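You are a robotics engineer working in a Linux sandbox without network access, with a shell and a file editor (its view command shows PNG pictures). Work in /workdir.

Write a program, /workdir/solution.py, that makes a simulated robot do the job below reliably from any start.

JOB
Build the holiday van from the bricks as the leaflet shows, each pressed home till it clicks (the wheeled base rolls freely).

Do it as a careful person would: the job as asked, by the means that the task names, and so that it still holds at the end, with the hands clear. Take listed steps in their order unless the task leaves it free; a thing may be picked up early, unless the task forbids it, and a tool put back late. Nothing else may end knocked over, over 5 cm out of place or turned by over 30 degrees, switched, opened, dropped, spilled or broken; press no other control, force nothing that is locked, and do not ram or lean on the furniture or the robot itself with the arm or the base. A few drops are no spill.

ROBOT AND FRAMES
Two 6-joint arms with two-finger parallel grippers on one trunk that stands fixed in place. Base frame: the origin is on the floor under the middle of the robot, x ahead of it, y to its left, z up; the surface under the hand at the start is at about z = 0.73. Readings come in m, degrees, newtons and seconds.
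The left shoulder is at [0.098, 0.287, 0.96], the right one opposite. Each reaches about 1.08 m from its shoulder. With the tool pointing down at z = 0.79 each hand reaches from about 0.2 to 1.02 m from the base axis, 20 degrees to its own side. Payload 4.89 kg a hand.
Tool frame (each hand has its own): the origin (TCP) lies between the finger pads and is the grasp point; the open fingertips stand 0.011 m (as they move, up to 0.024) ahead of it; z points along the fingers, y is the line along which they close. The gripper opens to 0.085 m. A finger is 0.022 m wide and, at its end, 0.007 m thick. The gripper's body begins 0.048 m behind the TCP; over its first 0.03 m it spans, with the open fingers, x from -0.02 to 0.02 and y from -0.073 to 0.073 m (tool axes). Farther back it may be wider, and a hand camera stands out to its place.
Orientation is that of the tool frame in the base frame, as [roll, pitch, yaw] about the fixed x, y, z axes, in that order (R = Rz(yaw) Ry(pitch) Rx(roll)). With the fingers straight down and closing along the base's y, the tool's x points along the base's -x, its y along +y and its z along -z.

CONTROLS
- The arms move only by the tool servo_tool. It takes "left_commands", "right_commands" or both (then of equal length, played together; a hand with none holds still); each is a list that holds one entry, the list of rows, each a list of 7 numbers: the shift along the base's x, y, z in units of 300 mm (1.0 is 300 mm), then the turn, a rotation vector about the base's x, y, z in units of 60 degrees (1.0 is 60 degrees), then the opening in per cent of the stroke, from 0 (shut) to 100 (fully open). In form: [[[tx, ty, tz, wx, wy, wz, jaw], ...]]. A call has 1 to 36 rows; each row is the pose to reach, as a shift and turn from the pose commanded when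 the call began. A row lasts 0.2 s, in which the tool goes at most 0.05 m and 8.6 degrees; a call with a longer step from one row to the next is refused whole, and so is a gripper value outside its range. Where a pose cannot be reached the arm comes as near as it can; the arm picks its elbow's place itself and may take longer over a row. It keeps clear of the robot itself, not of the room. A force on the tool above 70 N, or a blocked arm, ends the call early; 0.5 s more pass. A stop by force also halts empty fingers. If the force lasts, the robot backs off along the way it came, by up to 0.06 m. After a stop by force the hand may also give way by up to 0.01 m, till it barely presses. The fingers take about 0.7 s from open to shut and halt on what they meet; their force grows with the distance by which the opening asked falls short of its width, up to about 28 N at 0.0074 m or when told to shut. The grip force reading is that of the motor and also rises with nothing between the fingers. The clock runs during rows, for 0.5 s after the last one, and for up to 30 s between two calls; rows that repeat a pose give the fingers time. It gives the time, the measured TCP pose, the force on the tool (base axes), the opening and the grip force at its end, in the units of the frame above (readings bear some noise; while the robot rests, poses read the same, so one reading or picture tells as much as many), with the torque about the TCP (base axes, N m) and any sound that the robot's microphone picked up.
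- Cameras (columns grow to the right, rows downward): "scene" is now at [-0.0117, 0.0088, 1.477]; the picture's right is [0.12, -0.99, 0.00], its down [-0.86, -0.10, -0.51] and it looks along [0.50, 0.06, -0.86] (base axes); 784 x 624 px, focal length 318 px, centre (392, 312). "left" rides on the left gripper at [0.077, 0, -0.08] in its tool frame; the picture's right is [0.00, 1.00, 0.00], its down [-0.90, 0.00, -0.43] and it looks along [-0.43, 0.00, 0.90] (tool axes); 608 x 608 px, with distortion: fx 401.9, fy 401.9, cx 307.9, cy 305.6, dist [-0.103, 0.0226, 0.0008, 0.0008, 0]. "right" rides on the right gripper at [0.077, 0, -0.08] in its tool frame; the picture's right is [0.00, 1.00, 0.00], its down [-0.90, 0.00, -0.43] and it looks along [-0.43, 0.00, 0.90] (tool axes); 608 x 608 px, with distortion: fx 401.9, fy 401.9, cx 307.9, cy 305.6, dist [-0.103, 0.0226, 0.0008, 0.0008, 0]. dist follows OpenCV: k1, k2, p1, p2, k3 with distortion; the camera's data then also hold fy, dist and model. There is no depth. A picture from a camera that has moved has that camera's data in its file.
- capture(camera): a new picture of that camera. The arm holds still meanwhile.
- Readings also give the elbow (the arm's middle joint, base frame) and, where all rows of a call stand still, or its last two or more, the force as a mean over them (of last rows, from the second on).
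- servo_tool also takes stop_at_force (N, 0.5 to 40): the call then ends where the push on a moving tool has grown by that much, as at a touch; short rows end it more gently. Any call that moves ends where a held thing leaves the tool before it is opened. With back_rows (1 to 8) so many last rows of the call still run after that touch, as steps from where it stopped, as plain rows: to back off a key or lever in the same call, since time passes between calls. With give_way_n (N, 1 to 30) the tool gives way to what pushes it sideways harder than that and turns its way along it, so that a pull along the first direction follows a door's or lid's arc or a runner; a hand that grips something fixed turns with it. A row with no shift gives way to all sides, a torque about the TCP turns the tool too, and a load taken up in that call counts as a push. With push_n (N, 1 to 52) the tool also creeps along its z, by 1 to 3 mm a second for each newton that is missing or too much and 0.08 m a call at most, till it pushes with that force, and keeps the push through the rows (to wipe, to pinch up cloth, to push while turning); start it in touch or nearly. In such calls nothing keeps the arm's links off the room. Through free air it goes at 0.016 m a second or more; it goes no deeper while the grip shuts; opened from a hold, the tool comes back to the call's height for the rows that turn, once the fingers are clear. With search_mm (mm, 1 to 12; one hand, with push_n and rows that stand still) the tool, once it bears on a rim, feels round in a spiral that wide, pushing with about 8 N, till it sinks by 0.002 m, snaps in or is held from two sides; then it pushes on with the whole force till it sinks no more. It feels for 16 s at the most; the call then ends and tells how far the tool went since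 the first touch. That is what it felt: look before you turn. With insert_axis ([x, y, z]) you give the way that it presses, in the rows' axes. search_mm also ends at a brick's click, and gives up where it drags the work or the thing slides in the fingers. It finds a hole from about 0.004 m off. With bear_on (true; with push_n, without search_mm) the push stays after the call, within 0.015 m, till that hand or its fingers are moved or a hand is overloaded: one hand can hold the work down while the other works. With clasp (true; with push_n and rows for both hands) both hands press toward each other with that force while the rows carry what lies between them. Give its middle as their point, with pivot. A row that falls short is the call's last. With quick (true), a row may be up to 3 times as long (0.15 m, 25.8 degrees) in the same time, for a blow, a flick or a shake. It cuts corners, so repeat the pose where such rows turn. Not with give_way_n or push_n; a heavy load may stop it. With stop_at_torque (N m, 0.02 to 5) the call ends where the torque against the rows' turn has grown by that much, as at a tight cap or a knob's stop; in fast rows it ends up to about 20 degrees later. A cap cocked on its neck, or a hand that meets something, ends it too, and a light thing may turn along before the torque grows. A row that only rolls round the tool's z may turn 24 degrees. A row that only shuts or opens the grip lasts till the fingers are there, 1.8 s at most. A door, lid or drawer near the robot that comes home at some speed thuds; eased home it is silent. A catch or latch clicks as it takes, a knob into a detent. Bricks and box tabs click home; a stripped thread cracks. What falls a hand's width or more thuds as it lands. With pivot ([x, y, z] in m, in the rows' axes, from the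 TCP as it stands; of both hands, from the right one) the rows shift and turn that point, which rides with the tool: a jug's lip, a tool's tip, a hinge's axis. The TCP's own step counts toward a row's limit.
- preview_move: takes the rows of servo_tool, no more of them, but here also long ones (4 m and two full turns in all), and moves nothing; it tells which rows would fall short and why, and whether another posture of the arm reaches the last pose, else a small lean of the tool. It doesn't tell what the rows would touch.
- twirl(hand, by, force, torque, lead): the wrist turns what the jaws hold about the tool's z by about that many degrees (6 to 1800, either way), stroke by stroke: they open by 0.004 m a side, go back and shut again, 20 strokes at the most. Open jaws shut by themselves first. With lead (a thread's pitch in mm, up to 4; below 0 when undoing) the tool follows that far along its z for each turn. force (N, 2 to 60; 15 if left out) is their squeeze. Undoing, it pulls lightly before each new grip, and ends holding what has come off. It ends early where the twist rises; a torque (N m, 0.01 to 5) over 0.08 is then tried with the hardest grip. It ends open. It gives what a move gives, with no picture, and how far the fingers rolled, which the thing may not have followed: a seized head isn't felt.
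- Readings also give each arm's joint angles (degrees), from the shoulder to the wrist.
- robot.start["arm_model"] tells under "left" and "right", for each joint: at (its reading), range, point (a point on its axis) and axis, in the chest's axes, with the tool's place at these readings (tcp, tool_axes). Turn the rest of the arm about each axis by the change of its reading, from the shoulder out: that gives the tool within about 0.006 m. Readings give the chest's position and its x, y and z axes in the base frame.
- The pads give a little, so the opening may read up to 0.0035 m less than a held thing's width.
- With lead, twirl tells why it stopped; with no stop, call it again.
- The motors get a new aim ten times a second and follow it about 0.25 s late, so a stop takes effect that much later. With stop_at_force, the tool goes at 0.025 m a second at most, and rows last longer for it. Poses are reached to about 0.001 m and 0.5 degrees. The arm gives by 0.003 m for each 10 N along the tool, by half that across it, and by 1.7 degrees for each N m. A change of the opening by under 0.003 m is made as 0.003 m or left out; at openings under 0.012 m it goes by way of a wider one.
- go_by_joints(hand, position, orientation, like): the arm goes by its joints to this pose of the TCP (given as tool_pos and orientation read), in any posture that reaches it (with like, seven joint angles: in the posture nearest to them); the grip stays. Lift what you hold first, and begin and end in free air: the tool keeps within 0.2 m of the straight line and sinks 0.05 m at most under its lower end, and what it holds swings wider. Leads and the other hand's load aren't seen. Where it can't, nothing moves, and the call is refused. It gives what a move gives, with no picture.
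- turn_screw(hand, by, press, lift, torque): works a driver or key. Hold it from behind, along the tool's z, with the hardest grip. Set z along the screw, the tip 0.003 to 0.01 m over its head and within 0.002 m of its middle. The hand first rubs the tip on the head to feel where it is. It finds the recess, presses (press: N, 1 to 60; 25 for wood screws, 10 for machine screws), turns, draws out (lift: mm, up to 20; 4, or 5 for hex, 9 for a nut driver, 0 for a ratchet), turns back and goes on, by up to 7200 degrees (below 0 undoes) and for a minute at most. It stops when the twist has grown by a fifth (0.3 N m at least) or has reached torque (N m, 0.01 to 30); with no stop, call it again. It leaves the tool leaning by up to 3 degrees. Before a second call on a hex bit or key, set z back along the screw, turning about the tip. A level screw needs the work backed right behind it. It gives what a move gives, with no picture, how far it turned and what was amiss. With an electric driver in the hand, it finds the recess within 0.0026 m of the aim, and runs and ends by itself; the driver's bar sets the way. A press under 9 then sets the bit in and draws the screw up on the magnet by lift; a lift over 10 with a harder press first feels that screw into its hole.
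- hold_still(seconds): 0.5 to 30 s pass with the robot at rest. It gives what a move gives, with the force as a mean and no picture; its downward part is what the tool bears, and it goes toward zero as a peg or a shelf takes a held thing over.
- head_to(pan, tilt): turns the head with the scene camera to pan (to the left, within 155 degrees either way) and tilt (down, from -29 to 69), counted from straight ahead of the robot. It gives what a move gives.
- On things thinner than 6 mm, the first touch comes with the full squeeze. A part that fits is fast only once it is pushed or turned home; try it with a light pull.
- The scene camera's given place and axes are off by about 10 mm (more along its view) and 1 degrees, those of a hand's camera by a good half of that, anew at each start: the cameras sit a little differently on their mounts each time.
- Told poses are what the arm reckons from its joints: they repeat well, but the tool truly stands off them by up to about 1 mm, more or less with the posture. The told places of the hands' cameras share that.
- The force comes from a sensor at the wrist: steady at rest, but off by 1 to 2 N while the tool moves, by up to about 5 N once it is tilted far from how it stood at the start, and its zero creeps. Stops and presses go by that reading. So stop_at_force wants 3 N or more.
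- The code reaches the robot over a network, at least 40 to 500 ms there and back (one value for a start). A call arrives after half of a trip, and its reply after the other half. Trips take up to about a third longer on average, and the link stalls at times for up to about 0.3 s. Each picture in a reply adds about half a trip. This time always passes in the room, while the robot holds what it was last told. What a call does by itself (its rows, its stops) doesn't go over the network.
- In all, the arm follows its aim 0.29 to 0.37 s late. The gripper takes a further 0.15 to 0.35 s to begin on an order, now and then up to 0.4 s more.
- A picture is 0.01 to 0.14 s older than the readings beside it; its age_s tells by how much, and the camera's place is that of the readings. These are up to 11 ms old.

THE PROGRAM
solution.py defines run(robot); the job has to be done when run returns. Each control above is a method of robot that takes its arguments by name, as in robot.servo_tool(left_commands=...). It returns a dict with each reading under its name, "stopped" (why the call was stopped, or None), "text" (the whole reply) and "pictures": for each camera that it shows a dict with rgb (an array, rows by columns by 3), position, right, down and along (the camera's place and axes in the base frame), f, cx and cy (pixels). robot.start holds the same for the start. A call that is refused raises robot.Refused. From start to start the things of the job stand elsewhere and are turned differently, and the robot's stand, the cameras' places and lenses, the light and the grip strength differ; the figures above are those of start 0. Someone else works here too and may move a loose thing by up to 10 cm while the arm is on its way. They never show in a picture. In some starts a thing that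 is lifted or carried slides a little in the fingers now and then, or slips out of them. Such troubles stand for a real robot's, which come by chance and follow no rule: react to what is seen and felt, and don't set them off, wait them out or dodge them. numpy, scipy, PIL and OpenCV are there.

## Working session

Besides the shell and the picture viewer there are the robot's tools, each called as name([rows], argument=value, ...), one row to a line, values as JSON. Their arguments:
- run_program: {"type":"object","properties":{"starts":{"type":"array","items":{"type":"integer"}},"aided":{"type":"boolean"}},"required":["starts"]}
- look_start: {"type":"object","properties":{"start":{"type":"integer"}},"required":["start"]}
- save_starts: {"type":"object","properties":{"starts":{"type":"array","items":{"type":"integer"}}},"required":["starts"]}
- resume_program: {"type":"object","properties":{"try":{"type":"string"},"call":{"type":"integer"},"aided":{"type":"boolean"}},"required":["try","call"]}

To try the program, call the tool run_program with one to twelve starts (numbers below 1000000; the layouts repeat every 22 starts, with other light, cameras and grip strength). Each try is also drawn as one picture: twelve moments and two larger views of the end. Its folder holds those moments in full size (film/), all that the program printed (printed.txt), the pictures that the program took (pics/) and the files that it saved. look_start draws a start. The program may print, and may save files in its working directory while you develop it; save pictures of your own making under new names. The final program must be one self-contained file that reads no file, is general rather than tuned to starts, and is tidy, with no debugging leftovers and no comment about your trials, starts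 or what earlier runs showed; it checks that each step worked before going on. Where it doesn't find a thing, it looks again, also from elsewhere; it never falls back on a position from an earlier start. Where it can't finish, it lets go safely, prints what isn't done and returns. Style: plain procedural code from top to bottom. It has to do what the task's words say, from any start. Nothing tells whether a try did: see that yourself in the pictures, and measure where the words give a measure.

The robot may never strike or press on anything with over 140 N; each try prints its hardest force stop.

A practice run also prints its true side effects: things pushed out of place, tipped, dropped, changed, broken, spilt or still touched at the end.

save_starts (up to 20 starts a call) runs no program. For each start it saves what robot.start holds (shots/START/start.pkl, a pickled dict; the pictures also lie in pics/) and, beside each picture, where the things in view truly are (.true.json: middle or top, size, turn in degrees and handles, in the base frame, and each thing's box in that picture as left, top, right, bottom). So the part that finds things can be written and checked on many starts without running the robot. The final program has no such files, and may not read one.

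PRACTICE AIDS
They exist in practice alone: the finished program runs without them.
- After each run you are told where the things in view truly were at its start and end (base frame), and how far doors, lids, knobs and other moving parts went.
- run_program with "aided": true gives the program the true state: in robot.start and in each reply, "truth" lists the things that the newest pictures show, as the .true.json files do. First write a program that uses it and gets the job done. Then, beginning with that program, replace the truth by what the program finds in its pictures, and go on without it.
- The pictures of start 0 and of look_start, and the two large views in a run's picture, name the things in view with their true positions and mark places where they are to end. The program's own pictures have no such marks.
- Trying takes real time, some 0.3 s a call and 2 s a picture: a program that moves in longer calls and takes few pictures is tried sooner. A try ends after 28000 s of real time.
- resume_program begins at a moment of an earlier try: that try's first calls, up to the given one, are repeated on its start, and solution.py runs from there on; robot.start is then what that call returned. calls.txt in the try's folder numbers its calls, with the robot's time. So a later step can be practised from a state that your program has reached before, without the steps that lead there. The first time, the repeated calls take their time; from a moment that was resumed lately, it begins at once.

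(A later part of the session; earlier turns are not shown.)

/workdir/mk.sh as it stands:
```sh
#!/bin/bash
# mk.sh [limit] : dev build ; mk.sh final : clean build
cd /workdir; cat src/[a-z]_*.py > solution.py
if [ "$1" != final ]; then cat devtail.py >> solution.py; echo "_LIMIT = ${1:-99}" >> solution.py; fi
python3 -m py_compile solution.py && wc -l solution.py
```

```bash
cd /workdir && cat src/c_detect.py; sed -n 315,335p src/f_task.py
```

```text
# ---------------------------------------------------------------- finding the board and the parts

def find_board(views):
    """The pose of the grey board on the wooden table, and how well it stands out."""
    cell = 5 * MM
    x, y = np.meshgrid(np.arange(-0.2, 1.5, cell), np.arange(-0.95, 0.95, cell))
    grey, wood = np.zeros((2, *x.shape), np.float32)
    for view in views:
        pixels = project(view, np.stack([x, y, 0 * x + BOARD_Z], -1))
        rgb, seen = sample(view["rgb"], pixels) + 10, in_picture(view, pixels)
        warmth, light = np.log(rgb[..., 0] / rgb[..., 2]), rgb.mean(2)
        grey = np.maximum(grey, np.clip((0.55 - warmth) / 0.3, 0, 1) * np.clip((light - 50) / 30, 0, 1) * seen)
        wood = np.maximum(wood, np.clip((warmth - 0.35) / 0.3, 0, 1) * seen)
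    u, v = np.meshgrid(*[np.arange(-100, 101) * cell] * 2)
    best = (-1, None)
    for yaw in np.arange(-90, 90, 1.5):
        c, s = np.cos(np.radians(yaw)), np.sin(np.radians(yaw))
        out = np.maximum(np.abs(c * u + s * v) - BOARD_HALF[0], np.abs(c * v - s * u) - BOARD_HALF[1])
        inner, rim, outer = ((mask / mask.sum()).astype(np.float32) for mask in
                             (out < 0, (out < 0) & (out > -0.025), (out > 0) & (out < 0.025)))
        score = (cv2.filter2D(grey, -1, inner + rim - outer, borderType=cv2.BORDER_CONSTANT) +
                 cv2.filter2D(wood, -1, outer - rim, borderType=cv2.BORDER_CONSTANT)) / 3
        at = score.argmax()
        if score.flat[at] > best[0]:
            best = (float(score.flat[at]), frame(turn("z", yaw), (x.flat[at], y.flat[at], BOARD_Z)))
    return best[1], best[0]


def refine_board(views, board):
    """Fits the board's upper rim to the views."""
    corners = np.array([(-1, -1, 0), (1, -1, 0), (1, 1, 0), (-1, 1, 0)]) * np.r_[BOARD_HALF, 0]
    rim = np.vstack([line_edge(a, b, UP, UP)[::3] for a, b in zip(corners, np.roll(corners, 1, 0))])
    model = {"edges": rim, "solids": block((-0.1, -0.1, -0.02), (0.1, 0.1, -0.01))[None]}
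    return fit(views, model, board, (10, 8, 6, 4, 3, 2), spins=LEVEL)


def board_outside(board, points):
    """How far the points lie outside the board's outline (below 0 on the board)."""
    return (np.abs(carry(inverse(board), points)[..., :2]) - BOARD_HALF).max(-1)


def hull(view, points):
    return cv2.convexHull(np.round(project(view, points)).clip(-5000, 5000).astype(np.int32))


def disc(size):
    return cv2.getStructuringElement(cv2.MORPH_ELLIPSE, (size, size))


def grown(mask, size):
    return cv2.dilate(mask.astype(np.uint8), disc(size)) > 0


def outline_mask(view, model, pose):
    mask = np.zeros(view["rgb"].shape[:2], np.uint8)
    return cv2.fillConvexPoly(mask, hull(view, carry(pose, model["edges"][::3, :3])), 1) > 0


def top_view(view, board, margin):
    """The view as a camera at the same place would see it straight down, one pixel to the millimetre."""
    eye = carry(inverse(board), view["camera"][:3, 3])
    height = eye[2] - 12 * MM
    half = BOARD_HALF + margin + 0.03
    low, high = np.maximum(-half, eye[:2] - 1.3 * height), np.minimum(half, eye[:2] + 1.3 * height)
    x, y = np.meshgrid(np.arange(low[0], high[0], MM), np.arange(high[1], low[1], -MM))
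    if min(x.shape) < 40:
        return None
    points = carry(board, np.stack([x, y, 0 * x + 12 * MM], -1))
    pixels = project(view, points)
    blur = max(0.3, 0.4 * view["focal"][0] * MM / height)
    fingers = np.zeros(view["rgb"].shape[:2], np.uint8)
    for corners in view["hiding"]:
        cv2.fillConvexPoly(fingers, hull(view, corners), 1)
    valid = in_picture(view, pixels) & (sample(cv2.dilate(fingers, disc(25)), pixels) == 0)
    top = make_view({"rgb": sample(cv2.GaussianBlur(view["rgb"], (0, 0), blur), pixels, cv2.INTER_CUBIC).clip(0, 255),
                     "position": view["camera"][:3, 3], "right": board[:3, 0], "down": -board[:3, 1], "along": -UP,
                     "f": height / MM, "cx": (eye[0] - low[0]) / MM, "cy": (high[1] - eye[1]) / MM})
    top.update(valid=valid.astype(np.uint8), points=points, outside=board_outside(board, points), board=board)
    return top


def busy_mask(top):
    """Where edges of several directions meet, as on the parts and not on the board."""
    xx, xy, yy = (cv2.GaussianBlur((top[a] * top[b]).sum(2) / top["light"] ** 2, (0, 0), 4)
                  for a, b in (("dx", "dx"), ("dx", "dy"), ("dy", "dy")))
    corners = np.sqrt(np.maximum((xx + yy) / 2 - np.hypot((xx - yy) / 2, xy), 0))
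    return (corners > 0.038) & ~grown(top["valid"] == 0, 7)


def tints(top, busy):
    """The log of each pixel's colour over that of the bare board nearby."""
    rgb = np.log(cv2.GaussianBlur(top["rgb"], (0, 0), 0.7) + 6)
    bare = (top["valid"] > 0) & (top["outside"] < -0.015) & ~grown(busy, 25)
    grey = np.median(rgb[bare] if bare.sum() > 500 else rgb[top["valid"] > 0], 0)
    spread = np.dstack([rgb * bare[..., None], bare]).astype(np.float32)
    spread = cv2.blur(cv2.blur(spread, (61, 61)), (61, 61))
    return rgb - (spread[..., :3] + 0.1 * grey) / (spread[..., 3:] + 0.1)


def has_colour(tint, colour):
    """Whether a tint may be that colour; glare makes all of them pale."""
    r, g, b = np.moveaxis(tint, -1, 0)
    return {"blue": (b - r > 0.2) & (b - g > 0.1) & (b > -0.9),
            "green": (g - r > 0.15) & (g - b > 0.1),
            "red": (r - g > 0.25) & (g - b < 0.35 * (r - g)),
            "yellow": (r - g > 0) & (g - b > 0.1 + 0.6 * (r - g)) & (r > -0.5),
            "white": (np.abs(r - g) < 0.25) & (g - b > -0.25) & (g - b < 0.4) & (g > -0.3),
            "any": np.ones(r.shape, bool)}[colour]


def direction_maps(top):
    """For eight directions, how near each pixel lies to an edge that faces that way."""
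    xx, xy, yy = ((top[a] * top[b]).sum(2) for a, b in (("dx", "dx"), ("dx", "dy"), ("dy", "dy")))
    maps = []
    for arc in np.arange(8) * np.pi / 8:
        swing = (xx - yy) / 2 * np.cos(2 * arc) + xy * np.sin(2 * arc)
        across, slant = (np.sqrt(np.maximum((xx + yy) / 2 + sign * swing, 0)) for sign in (1, -1))
        contrast = np.maximum(across - 1.5 * slant, 0) / top["light"]
        strength = (contrast ** 2 / (contrast ** 2 + 0.05 ** 2)).astype(np.float32)
        maps.append(cv2.GaussianBlur(cv2.dilate(strength, disc(3)), (0, 0), 1.0))
    maps = np.array(maps)
    maps = top["valid"] * (maps - 0.4 * maps.mean(0) - 0.15)
    return np.pad(maps, ((0, 0), (120, 120), (120, 120))).astype(np.float32)


def resting_turns(kind, effort, axes):
    """How a part may lie: upright; with more effort leaning about one of the axes, on a side or on its head."""
    period = 360 / len(symmetries(kind))
    step = 3 if kind == "van" else 7.5 if effort else 5
    upright = [turn("z", yaw) for yaw in np.arange(0, period, step)]
    if not effort:
        return np.array(upright)
    sides = [turn("x", 180)] + ([] if kind == "plate" else [turn("y", -90), turn("x", 90)])
    if kind == "slope":
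        sides += [turn("y", 90), turn("y", 142), turn("x", -90)]
    lying = [turn("z", yaw) @ side for side in sides for yaw in np.arange(0, 360, step)]
    if effort == 1:
        return np.array(lying + [turn(axis, lean) @ one for axis in axes for lean in (14, 24, 34) for one in upright])
    ways = [turn("z", way)[:, 0] for way in range(0, 360, 45)]
    return np.array([turn(axis, lean) @ one for axis in ways for lean in (18, 36) for one in upright] +
                    [turn(axis, 24) @ one for axis in axes for one in lying])


def template_poses(top, kind, spots, effort, count):
    """The likeliest poses of a part whose middle shows at one of the spots (pixels)."""
    model, board, maps, eye = MODELS[kind], top["board"], top["maps"], top["camera"][:3, 3]
    anchor = spots[np.linalg.norm(spots - spots.mean(0), axis=1).argmin()]
    local = carry(inverse(board), top["points"][anchor[1], anchor[0]])[:2]
    rims = [np.sign(local[i]) * np.cross(UP, board[:3, i]) for i in (0, 1) if abs(local[i]) > BOARD_HALF[i] - 0.06]
    turns = resting_turns(kind, effort, top.get("ledges", rims))
    heights = board[2, 3] - ((model["corners"] - model["middle"]) @ turns[:, 2].T).min(0)
    heights -= 6 * MM * bool(rims) * (1 + (np.abs(turns[:, 2]).max(1) < 0.99))

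    def on_ray(spot, z):
        ray = top["points"][spot[1], spot[0]] - eye
        return eye + np.multiply.outer((z - eye[2]) / ray[2], ray)

    edges = model["edges"][np.random.default_rng(0).permutation(len(model["edges"]))]
    samples = 300 if kind == "van" else 150
    starts = (spots[:, 1] + 120) * maps.shape[2] + spots[:, 0] + 120
    scores = []
    for rotation, middle in zip(turns, on_ray(anchor, heights)):
        shown = edges[facing_edges(edges, (eye - middle) @ rotation + model["middle"])]
        part = shown[:samples]
        points = (part[:, :3] - model["middle"]) @ rotation.T + middle
        pixels, ahead = project(top, np.array([points, points + MM * part[:, 3:6] @ rotation.T]))
        along = ahead - pixels
        way = np.round(np.arctan2(along[:, 0], -along[:, 1]) / (np.pi / 8)).astype(int) % 8
        offset = np.round(pixels - anchor).astype(int).clip(-119, 119)
        index = (way * maps.shape[1] + offset[:, 1]) * maps.shape[2] + offset[:, 0]
        weight = part[:, 13] / MM * np.linalg.norm(along, axis=1) * len(shown) / len(part)
        scores.append(weight.astype(np.float32) @ maps.take(index[:, None] + starts))
    poses = []
    for best in np.argsort(-np.max(scores, 1)):
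        middle = on_ray(spots[scores[best].argmax()], heights[best])
        pose = frame(turns[best], middle - turns[best] @ model["middle"])
        if all(pose_gap(kind, pose, other) > 8 * MM for other in poses):
            poses.append(pose)
        if len(poses) == count:
            break
    return poses


def symmetries(kind):
    nx, ny, _, _ = KINDS[kind]
    return [frame(turn("z", yaw)) for yaw in range(0, 360, 360 if kind in ("slope", "van") else 90 if nx == ny else 180)]


def pose_gap(kind, a, b):
    """How far the corners of a part move between two poses, at the least."""
    corners = MODELS[kind]["corners"]
    return min(np.linalg.norm(carry(a @ same, corners) - carry(b, corners), axis=1).max() for same in symmetries(kind))


def middle_of(part):
    return carry(part["pose"], MODELS[part["kind"]]["middle"])


def lowest(kind, pose):
    return carry(pose, MODELS[kind]["edges"][:, :3])[:, 2].min()


def edge_pixels(top):
    """The top view's edge pixels, the way that each runs and its strength (0 to 1)."""
    dx, dy = (np.int16(1000 * top[axis] / top["light"][..., None]) for axis in ("dx", "dy"))
    row, column = np.nonzero(cv2.Canny(dx, dy, 12, 24, L2gradient=True) * top["valid"])
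    slopes = dx[row, column] + 1j * dy[row, column]
    across, contrast = np.angle((slopes ** 2).sum(1)) / 2, np.linalg.norm(slopes, axis=1) / 1000
    return np.c_[column, row], np.c_[-np.sin(across), np.cos(across)], contrast ** 2 / (contrast ** 2 + 0.04 ** 2)


def rated(result, kind, top, blockers):
    """Rates a fit by the edge pixels that it explains and those that it leaves over, if colour and height are right.

    Edges that all run one way, like the board's rim, make no part.
    """
    model, pose = MODELS[kind], result["pose"]
    inside = outline_mask(top, model, pose) & (top["valid"] > 0)
    edges = moved_edges(visible_edges(top, model, pose, blockers)[0], pose)
    if not (len(edges) > 20 and inside.any() and -30 * MM < lowest(kind, pose) - top["board"][2, 3] < 22 * MM and
            has_colour(np.median(top["tint"][inside], 0), KINDS[kind][3])):
        return dict(result, kind=kind, rating=-np.inf)
    pixels = project(top, edges[:, :3])
    along = unit(project(top, edges[:, :3] + MM * edges[:, 3:6]) - pixels)
    close = grown(inside, 3)[top["edges"][0][:, 1], top["edges"][0][:, 0]]
    spots, ways, strength = (column[close] for column in top["edges"])
    distance, index = cKDTree(pixels).query(spots, 6)
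    agrees = (np.exp(-0.5 * (np.maximum(distance - 0.9, 0) / 0.6) ** 2) * (along[index] * ways[:, None]).sum(2) ** 4).max(1)
    spare = strength @ (distance[:, 0] > 2.5)
    crosswise = np.linalg.eigvalsh(ways.T * (strength * agrees) @ ways)[0]
    rating = min(strength @ agrees * (0.4 + result["support"]) - spare, 5 * crosswise)
    return dict(result, kind=kind, spare=spare, rating=rating)


def stands_firm(part, board):
    """Whether an upright part has its weight well over the board, at the board's height."""
    return board_outside(board, middle_of(part)) < -15 * MM and abs(part["pose"][2, 3] - board[2, 3]) < 5 * MM


def explain(view, top, kinds, spots, efforts, blockers):
    """The part that best explains a patch of the top view."""
    best = {"rating": -np.inf, "support": 0.0}
    for effort in efforts:
        level, spins = effort == 0, FREE if effort else LEVEL
        guesses = [rated(fit([top], MODELS[kind], pose, (4, 3, 2, 1.5), blockers, spins), kind, top, blockers)
                   for kind in kinds for pose in template_poses(top, kind, spots, effort, 3 if level else 5)]
        guesses.sort(key=lambda guess: -guess["rating"])
        for rank, guess in enumerate(guesses):
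            kind = guess["kind"]
            rivals = sum(other["kind"] == kind for other in guesses[:rank])
            if kind == "van" or guess["rating"] > max(60, 0.5 * guesses[0]["rating"]) and rivals < (2 if level else 3):
                result = locate(view, MODELS[kind], guess["pose"], 2.4 * MM, 6 * MM, blockers, spins)
                result = rated(result, kind, top, blockers)
                result["rating"] *= (1.0, 0.88, 0.8)[effort]
                best = max(best, result, key=lambda one: one["rating"])
        if best["support"] > 0.62 and best["spare"] < 0.08 * best["rating"] and (effort or stands_firm(best, top["board"])):
            break
    return best


def prepared_top(view, board, margin):
    """The top view with all that the search needs, or None if it shows too little."""
    top = top_view(view, board, margin)
    if top is None or top["valid"].sum() < 2000:
        return None
    busy = busy_mask(top)
    return dict(top, busy=busy, tint=tints(top, busy), maps=direction_maps(top), edges=edge_pixels(top))


def patch_mask(top, colours):
    """The pixels that may show parts of these colours."""
    mask, busy = np.any([has_colour(top["tint"], colour) for colour in colours], 0), top["busy"]
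    if "white" in colours:
        mask &= busy | grown(busy, 41) & (top["tint"][..., 1] > 0.2)
    else:
        mask &= busy if "any" in colours else grown(busy, 15)
    return cv2.morphologyEx(mask.astype(np.uint8), cv2.MORPH_OPEN, np.ones((3, 3))) > 0


def densest(mask, allowed, size):
    """Where the mask is densest among the allowed pixels: that density, the pixel and the disc round it."""
    density = cv2.GaussianBlur(mask.astype(np.float32), (0, 0), size) * allowed
    seed = np.unravel_index(density.argmax(), density.shape)
    return density.max(), seed, np.hypot(*(np.indices(mask.shape) - np.reshape(seed, (2, 1, 1)))) < 1.8 * size


def spots_in(mask):
    return np.argwhere(mask[::2, ::2])[:, ::-1] * 2


def convincing(part):
    return part["rating"] > 120 and part["support"] > 0.5


def detect(view, board, kinds, margin=0.06, known=(), near=None, radius=0.15):
    """The parts of the given kinds that the view shows on or near the board, but for those that are known."""
    top = prepared_top(view, board, margin)
    if top is None:
        return []
    wanted = (top["outside"] < margin) & (top["valid"] > 0)
    if near is not None:
        wanted &= np.linalg.norm((top["points"] - near)[..., :2], axis=2) < radius
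    inner = cv2.distanceTransform(np.pad(top["valid"][1:-1, 1:-1], 1), cv2.DIST_L2, 3) > 22
    taken, blockers, parts = np.zeros_like(wanted), [], []
    for part in known:
        taken |= outline_mask(top, MODELS[part["kind"]], part["pose"])
        blockers.append(moved_solids(MODELS[part["kind"]]["bodies"], part["pose"]))
    for colours in (["any"], ["blue"], ["green"], ["red"], ["white", "yellow"]):
        choice = [kind for kind in kinds if KINDS[kind][3] in colours]
        size, least = (30, 0.4) if "any" in colours else (15, 0.085)
        left = patch_mask(top, colours) & (top["outside"] < margin)
        for _ in range(2 if "any" in colours else 16):
            left &= ~grown(taken, 19)
            density, seed, around = densest(left, wanted & ~taken, size)
            if not choice or density < least:
                break
            efforts = (0, 1, 2) if inner[seed] and "any" not in colours else (0,)
            best = explain(view, top, choice, spots_in(around & ~taken), efforts, blockers)
            if convincing(best):
                taken |= outline_mask(top, MODELS[best["kind"]], best["pose"])
                blockers.append(moved_solids(MODELS[best["kind"]]["bodies"], best["pose"]))
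                parts.append(best)
                if "any" in colours:
                    break
            else:
                left &= ~grown(around, 13)
    return parts


def without_van(top, pose):
    """The top view, rid of the edges that belong to the van at this pose."""
    edges = moved_edges(visible_edges(top, MODELS["van"], pose)[0], pose)
    pixels = project(top, edges[:, :3])
    along = unit(project(top, edges[:, :3] + MM * edges[:, 3:6]) - pixels)
    spots, ways, strength = top["edges"]
    distance, index = cKDTree(pixels).query(spots, 6)
    other = ~((distance < 1.6) & (np.abs((along[index] * ways[:, None]).sum(2)) > 0.85)).any(1)
    maps = top["maps"].copy()
    for way, arc in enumerate(np.arange(8) * np.pi / 8):
        own = np.zeros(maps.shape[1:], bool)
        column, row = np.round(pixels[np.abs(along @ (np.cos(arc), np.sin(arc))) < 0.4] + 120).astype(int).T
        own[row, column] = True
        maps[way][grown(own, 5)] = np.minimum(maps[way][grown(own, 5)], 0.05)
    return dict(top, maps=maps, edges=(spots[other], ways[other], strength[other]),
                ledges=[side * pose[:3, i] for i in (0, 1) for side in (-1, 1)])


def detect_stray(view, board, pose, kind, known):
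    """The part of this kind, other than those known, that lies loose on the van at this pose or leans against it, or None."""
    blockers, found = [moved_solids(MODELS["van"]["bodies"], pose)], []
    for level in [0] + list(np.arange(DECK + STUD, MODELS["van"]["high"][2] + 0.7 * LAYER, LAYER)):
        top = prepared_top(view, shifted(board, level * UP), 0.1)
        if top is None or len(visible_edges(top, MODELS["van"], pose)[0]) < 20:
            continue
        top = without_van(top, pose)
        (column, row), strength = top["edges"][0].T, top["edges"][2]
        left = np.zeros(top["valid"].shape)
        left[row, column] = strength
        left *= grown(has_colour(top["tint"], KINDS[kind][3]), 3)
        for part in known:
            left *= ~grown(outline_mask(top, MODELS[part["kind"]], part["pose"]), 9)
        wanted = grown(outline_mask(top, MODELS["van"], pose), 41)
        for _ in range(2):
            density, _, around = densest(left, wanted, 15)
            if density > 0.015:
                found.append(explain(view, top, [kind], spots_in(around), (0, 1, 2), blockers))
                left *= ~around
    return max(filter(convincing, found), key=lambda part: part["rating"] * part["support"], default=None)

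def drag_clear(job, part):
    """Drags a part that the fingers can't get round into the open; the van may roll along if it is near."""
    plan = plan_dragging(job, part)
    if plan is None:
        return
    hand, start, end = plan
    take_turn(job, hand)
    job["jaws"][hand] = 0
    if travel(job, hand, backed(start, APPROACH)):
        if follow(job, hand, [backed(start, 6 * MM)], 4 * MM, stop_at_force=5):
            if not follow(job, hand, [backed(start, -8 * MM)], 0.8 * MM, stop_at_force=3):
                press(job, hand, 4)
                follow(job, hand, [shifted(job["aims"][hand], end[:3, 3] - start[:3, 3])], 5 * MM, stop_at_force=10)
                part["pose"] = shifted(part["pose"], (tool_pose(job, hand) - start)[:3, 3] * (1, 1, 0))
        follow(job, hand, [backed(tool_pose(job, hand), APPROACH)], 0.02)
    job["jaws"][hand] = STROKE
    if gap_between(job["van"], start[:3, 3]) < 0.13:
        seek_van(job, hand)
```

```bash
cd /workdir && ./mk.sh final && grep -n "open(\|pickle\|truth\|_log\|import " solution.py; tail -15 solution.py; cp solution.py keep/final_b.py; rm -rf keep/src_032; cp -r src keep/src_032; md5sum solution.py; python -m pyflakes solution.py 2>/dev/null | head
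```

```text
2003 solution.py
7:import itertools
9:import cv2
10:import numpy as np
11:from scipy.linalg import block_diag
12:from scipy.optimize import least_squares
13:from scipy.spatial import cKDTree
14:from scipy.spatial.distance import cdist
15:from scipy.spatial.transform import Rotation
            amiss = "the %s of step %d and all after it aren't on" % (kind, step)
    return amiss


def run(robot):
    job = new_job(robot)
    try:
        amiss = build_van(job)
    except robot.Refused as refusal:
        amiss = "a move was refused (%s) with %d of %d parts on" % (refusal, len(job["built"]), len(LEAFLET))
    print("The van is built." if amiss is None else "Not done: %s." % amiss)
    if job["held"] is not None:
        put_back(job)
    for hand in HANDS:
        park(job, hand)
237b0157f48e16972df6f6cd362e89ac  solution.py
```

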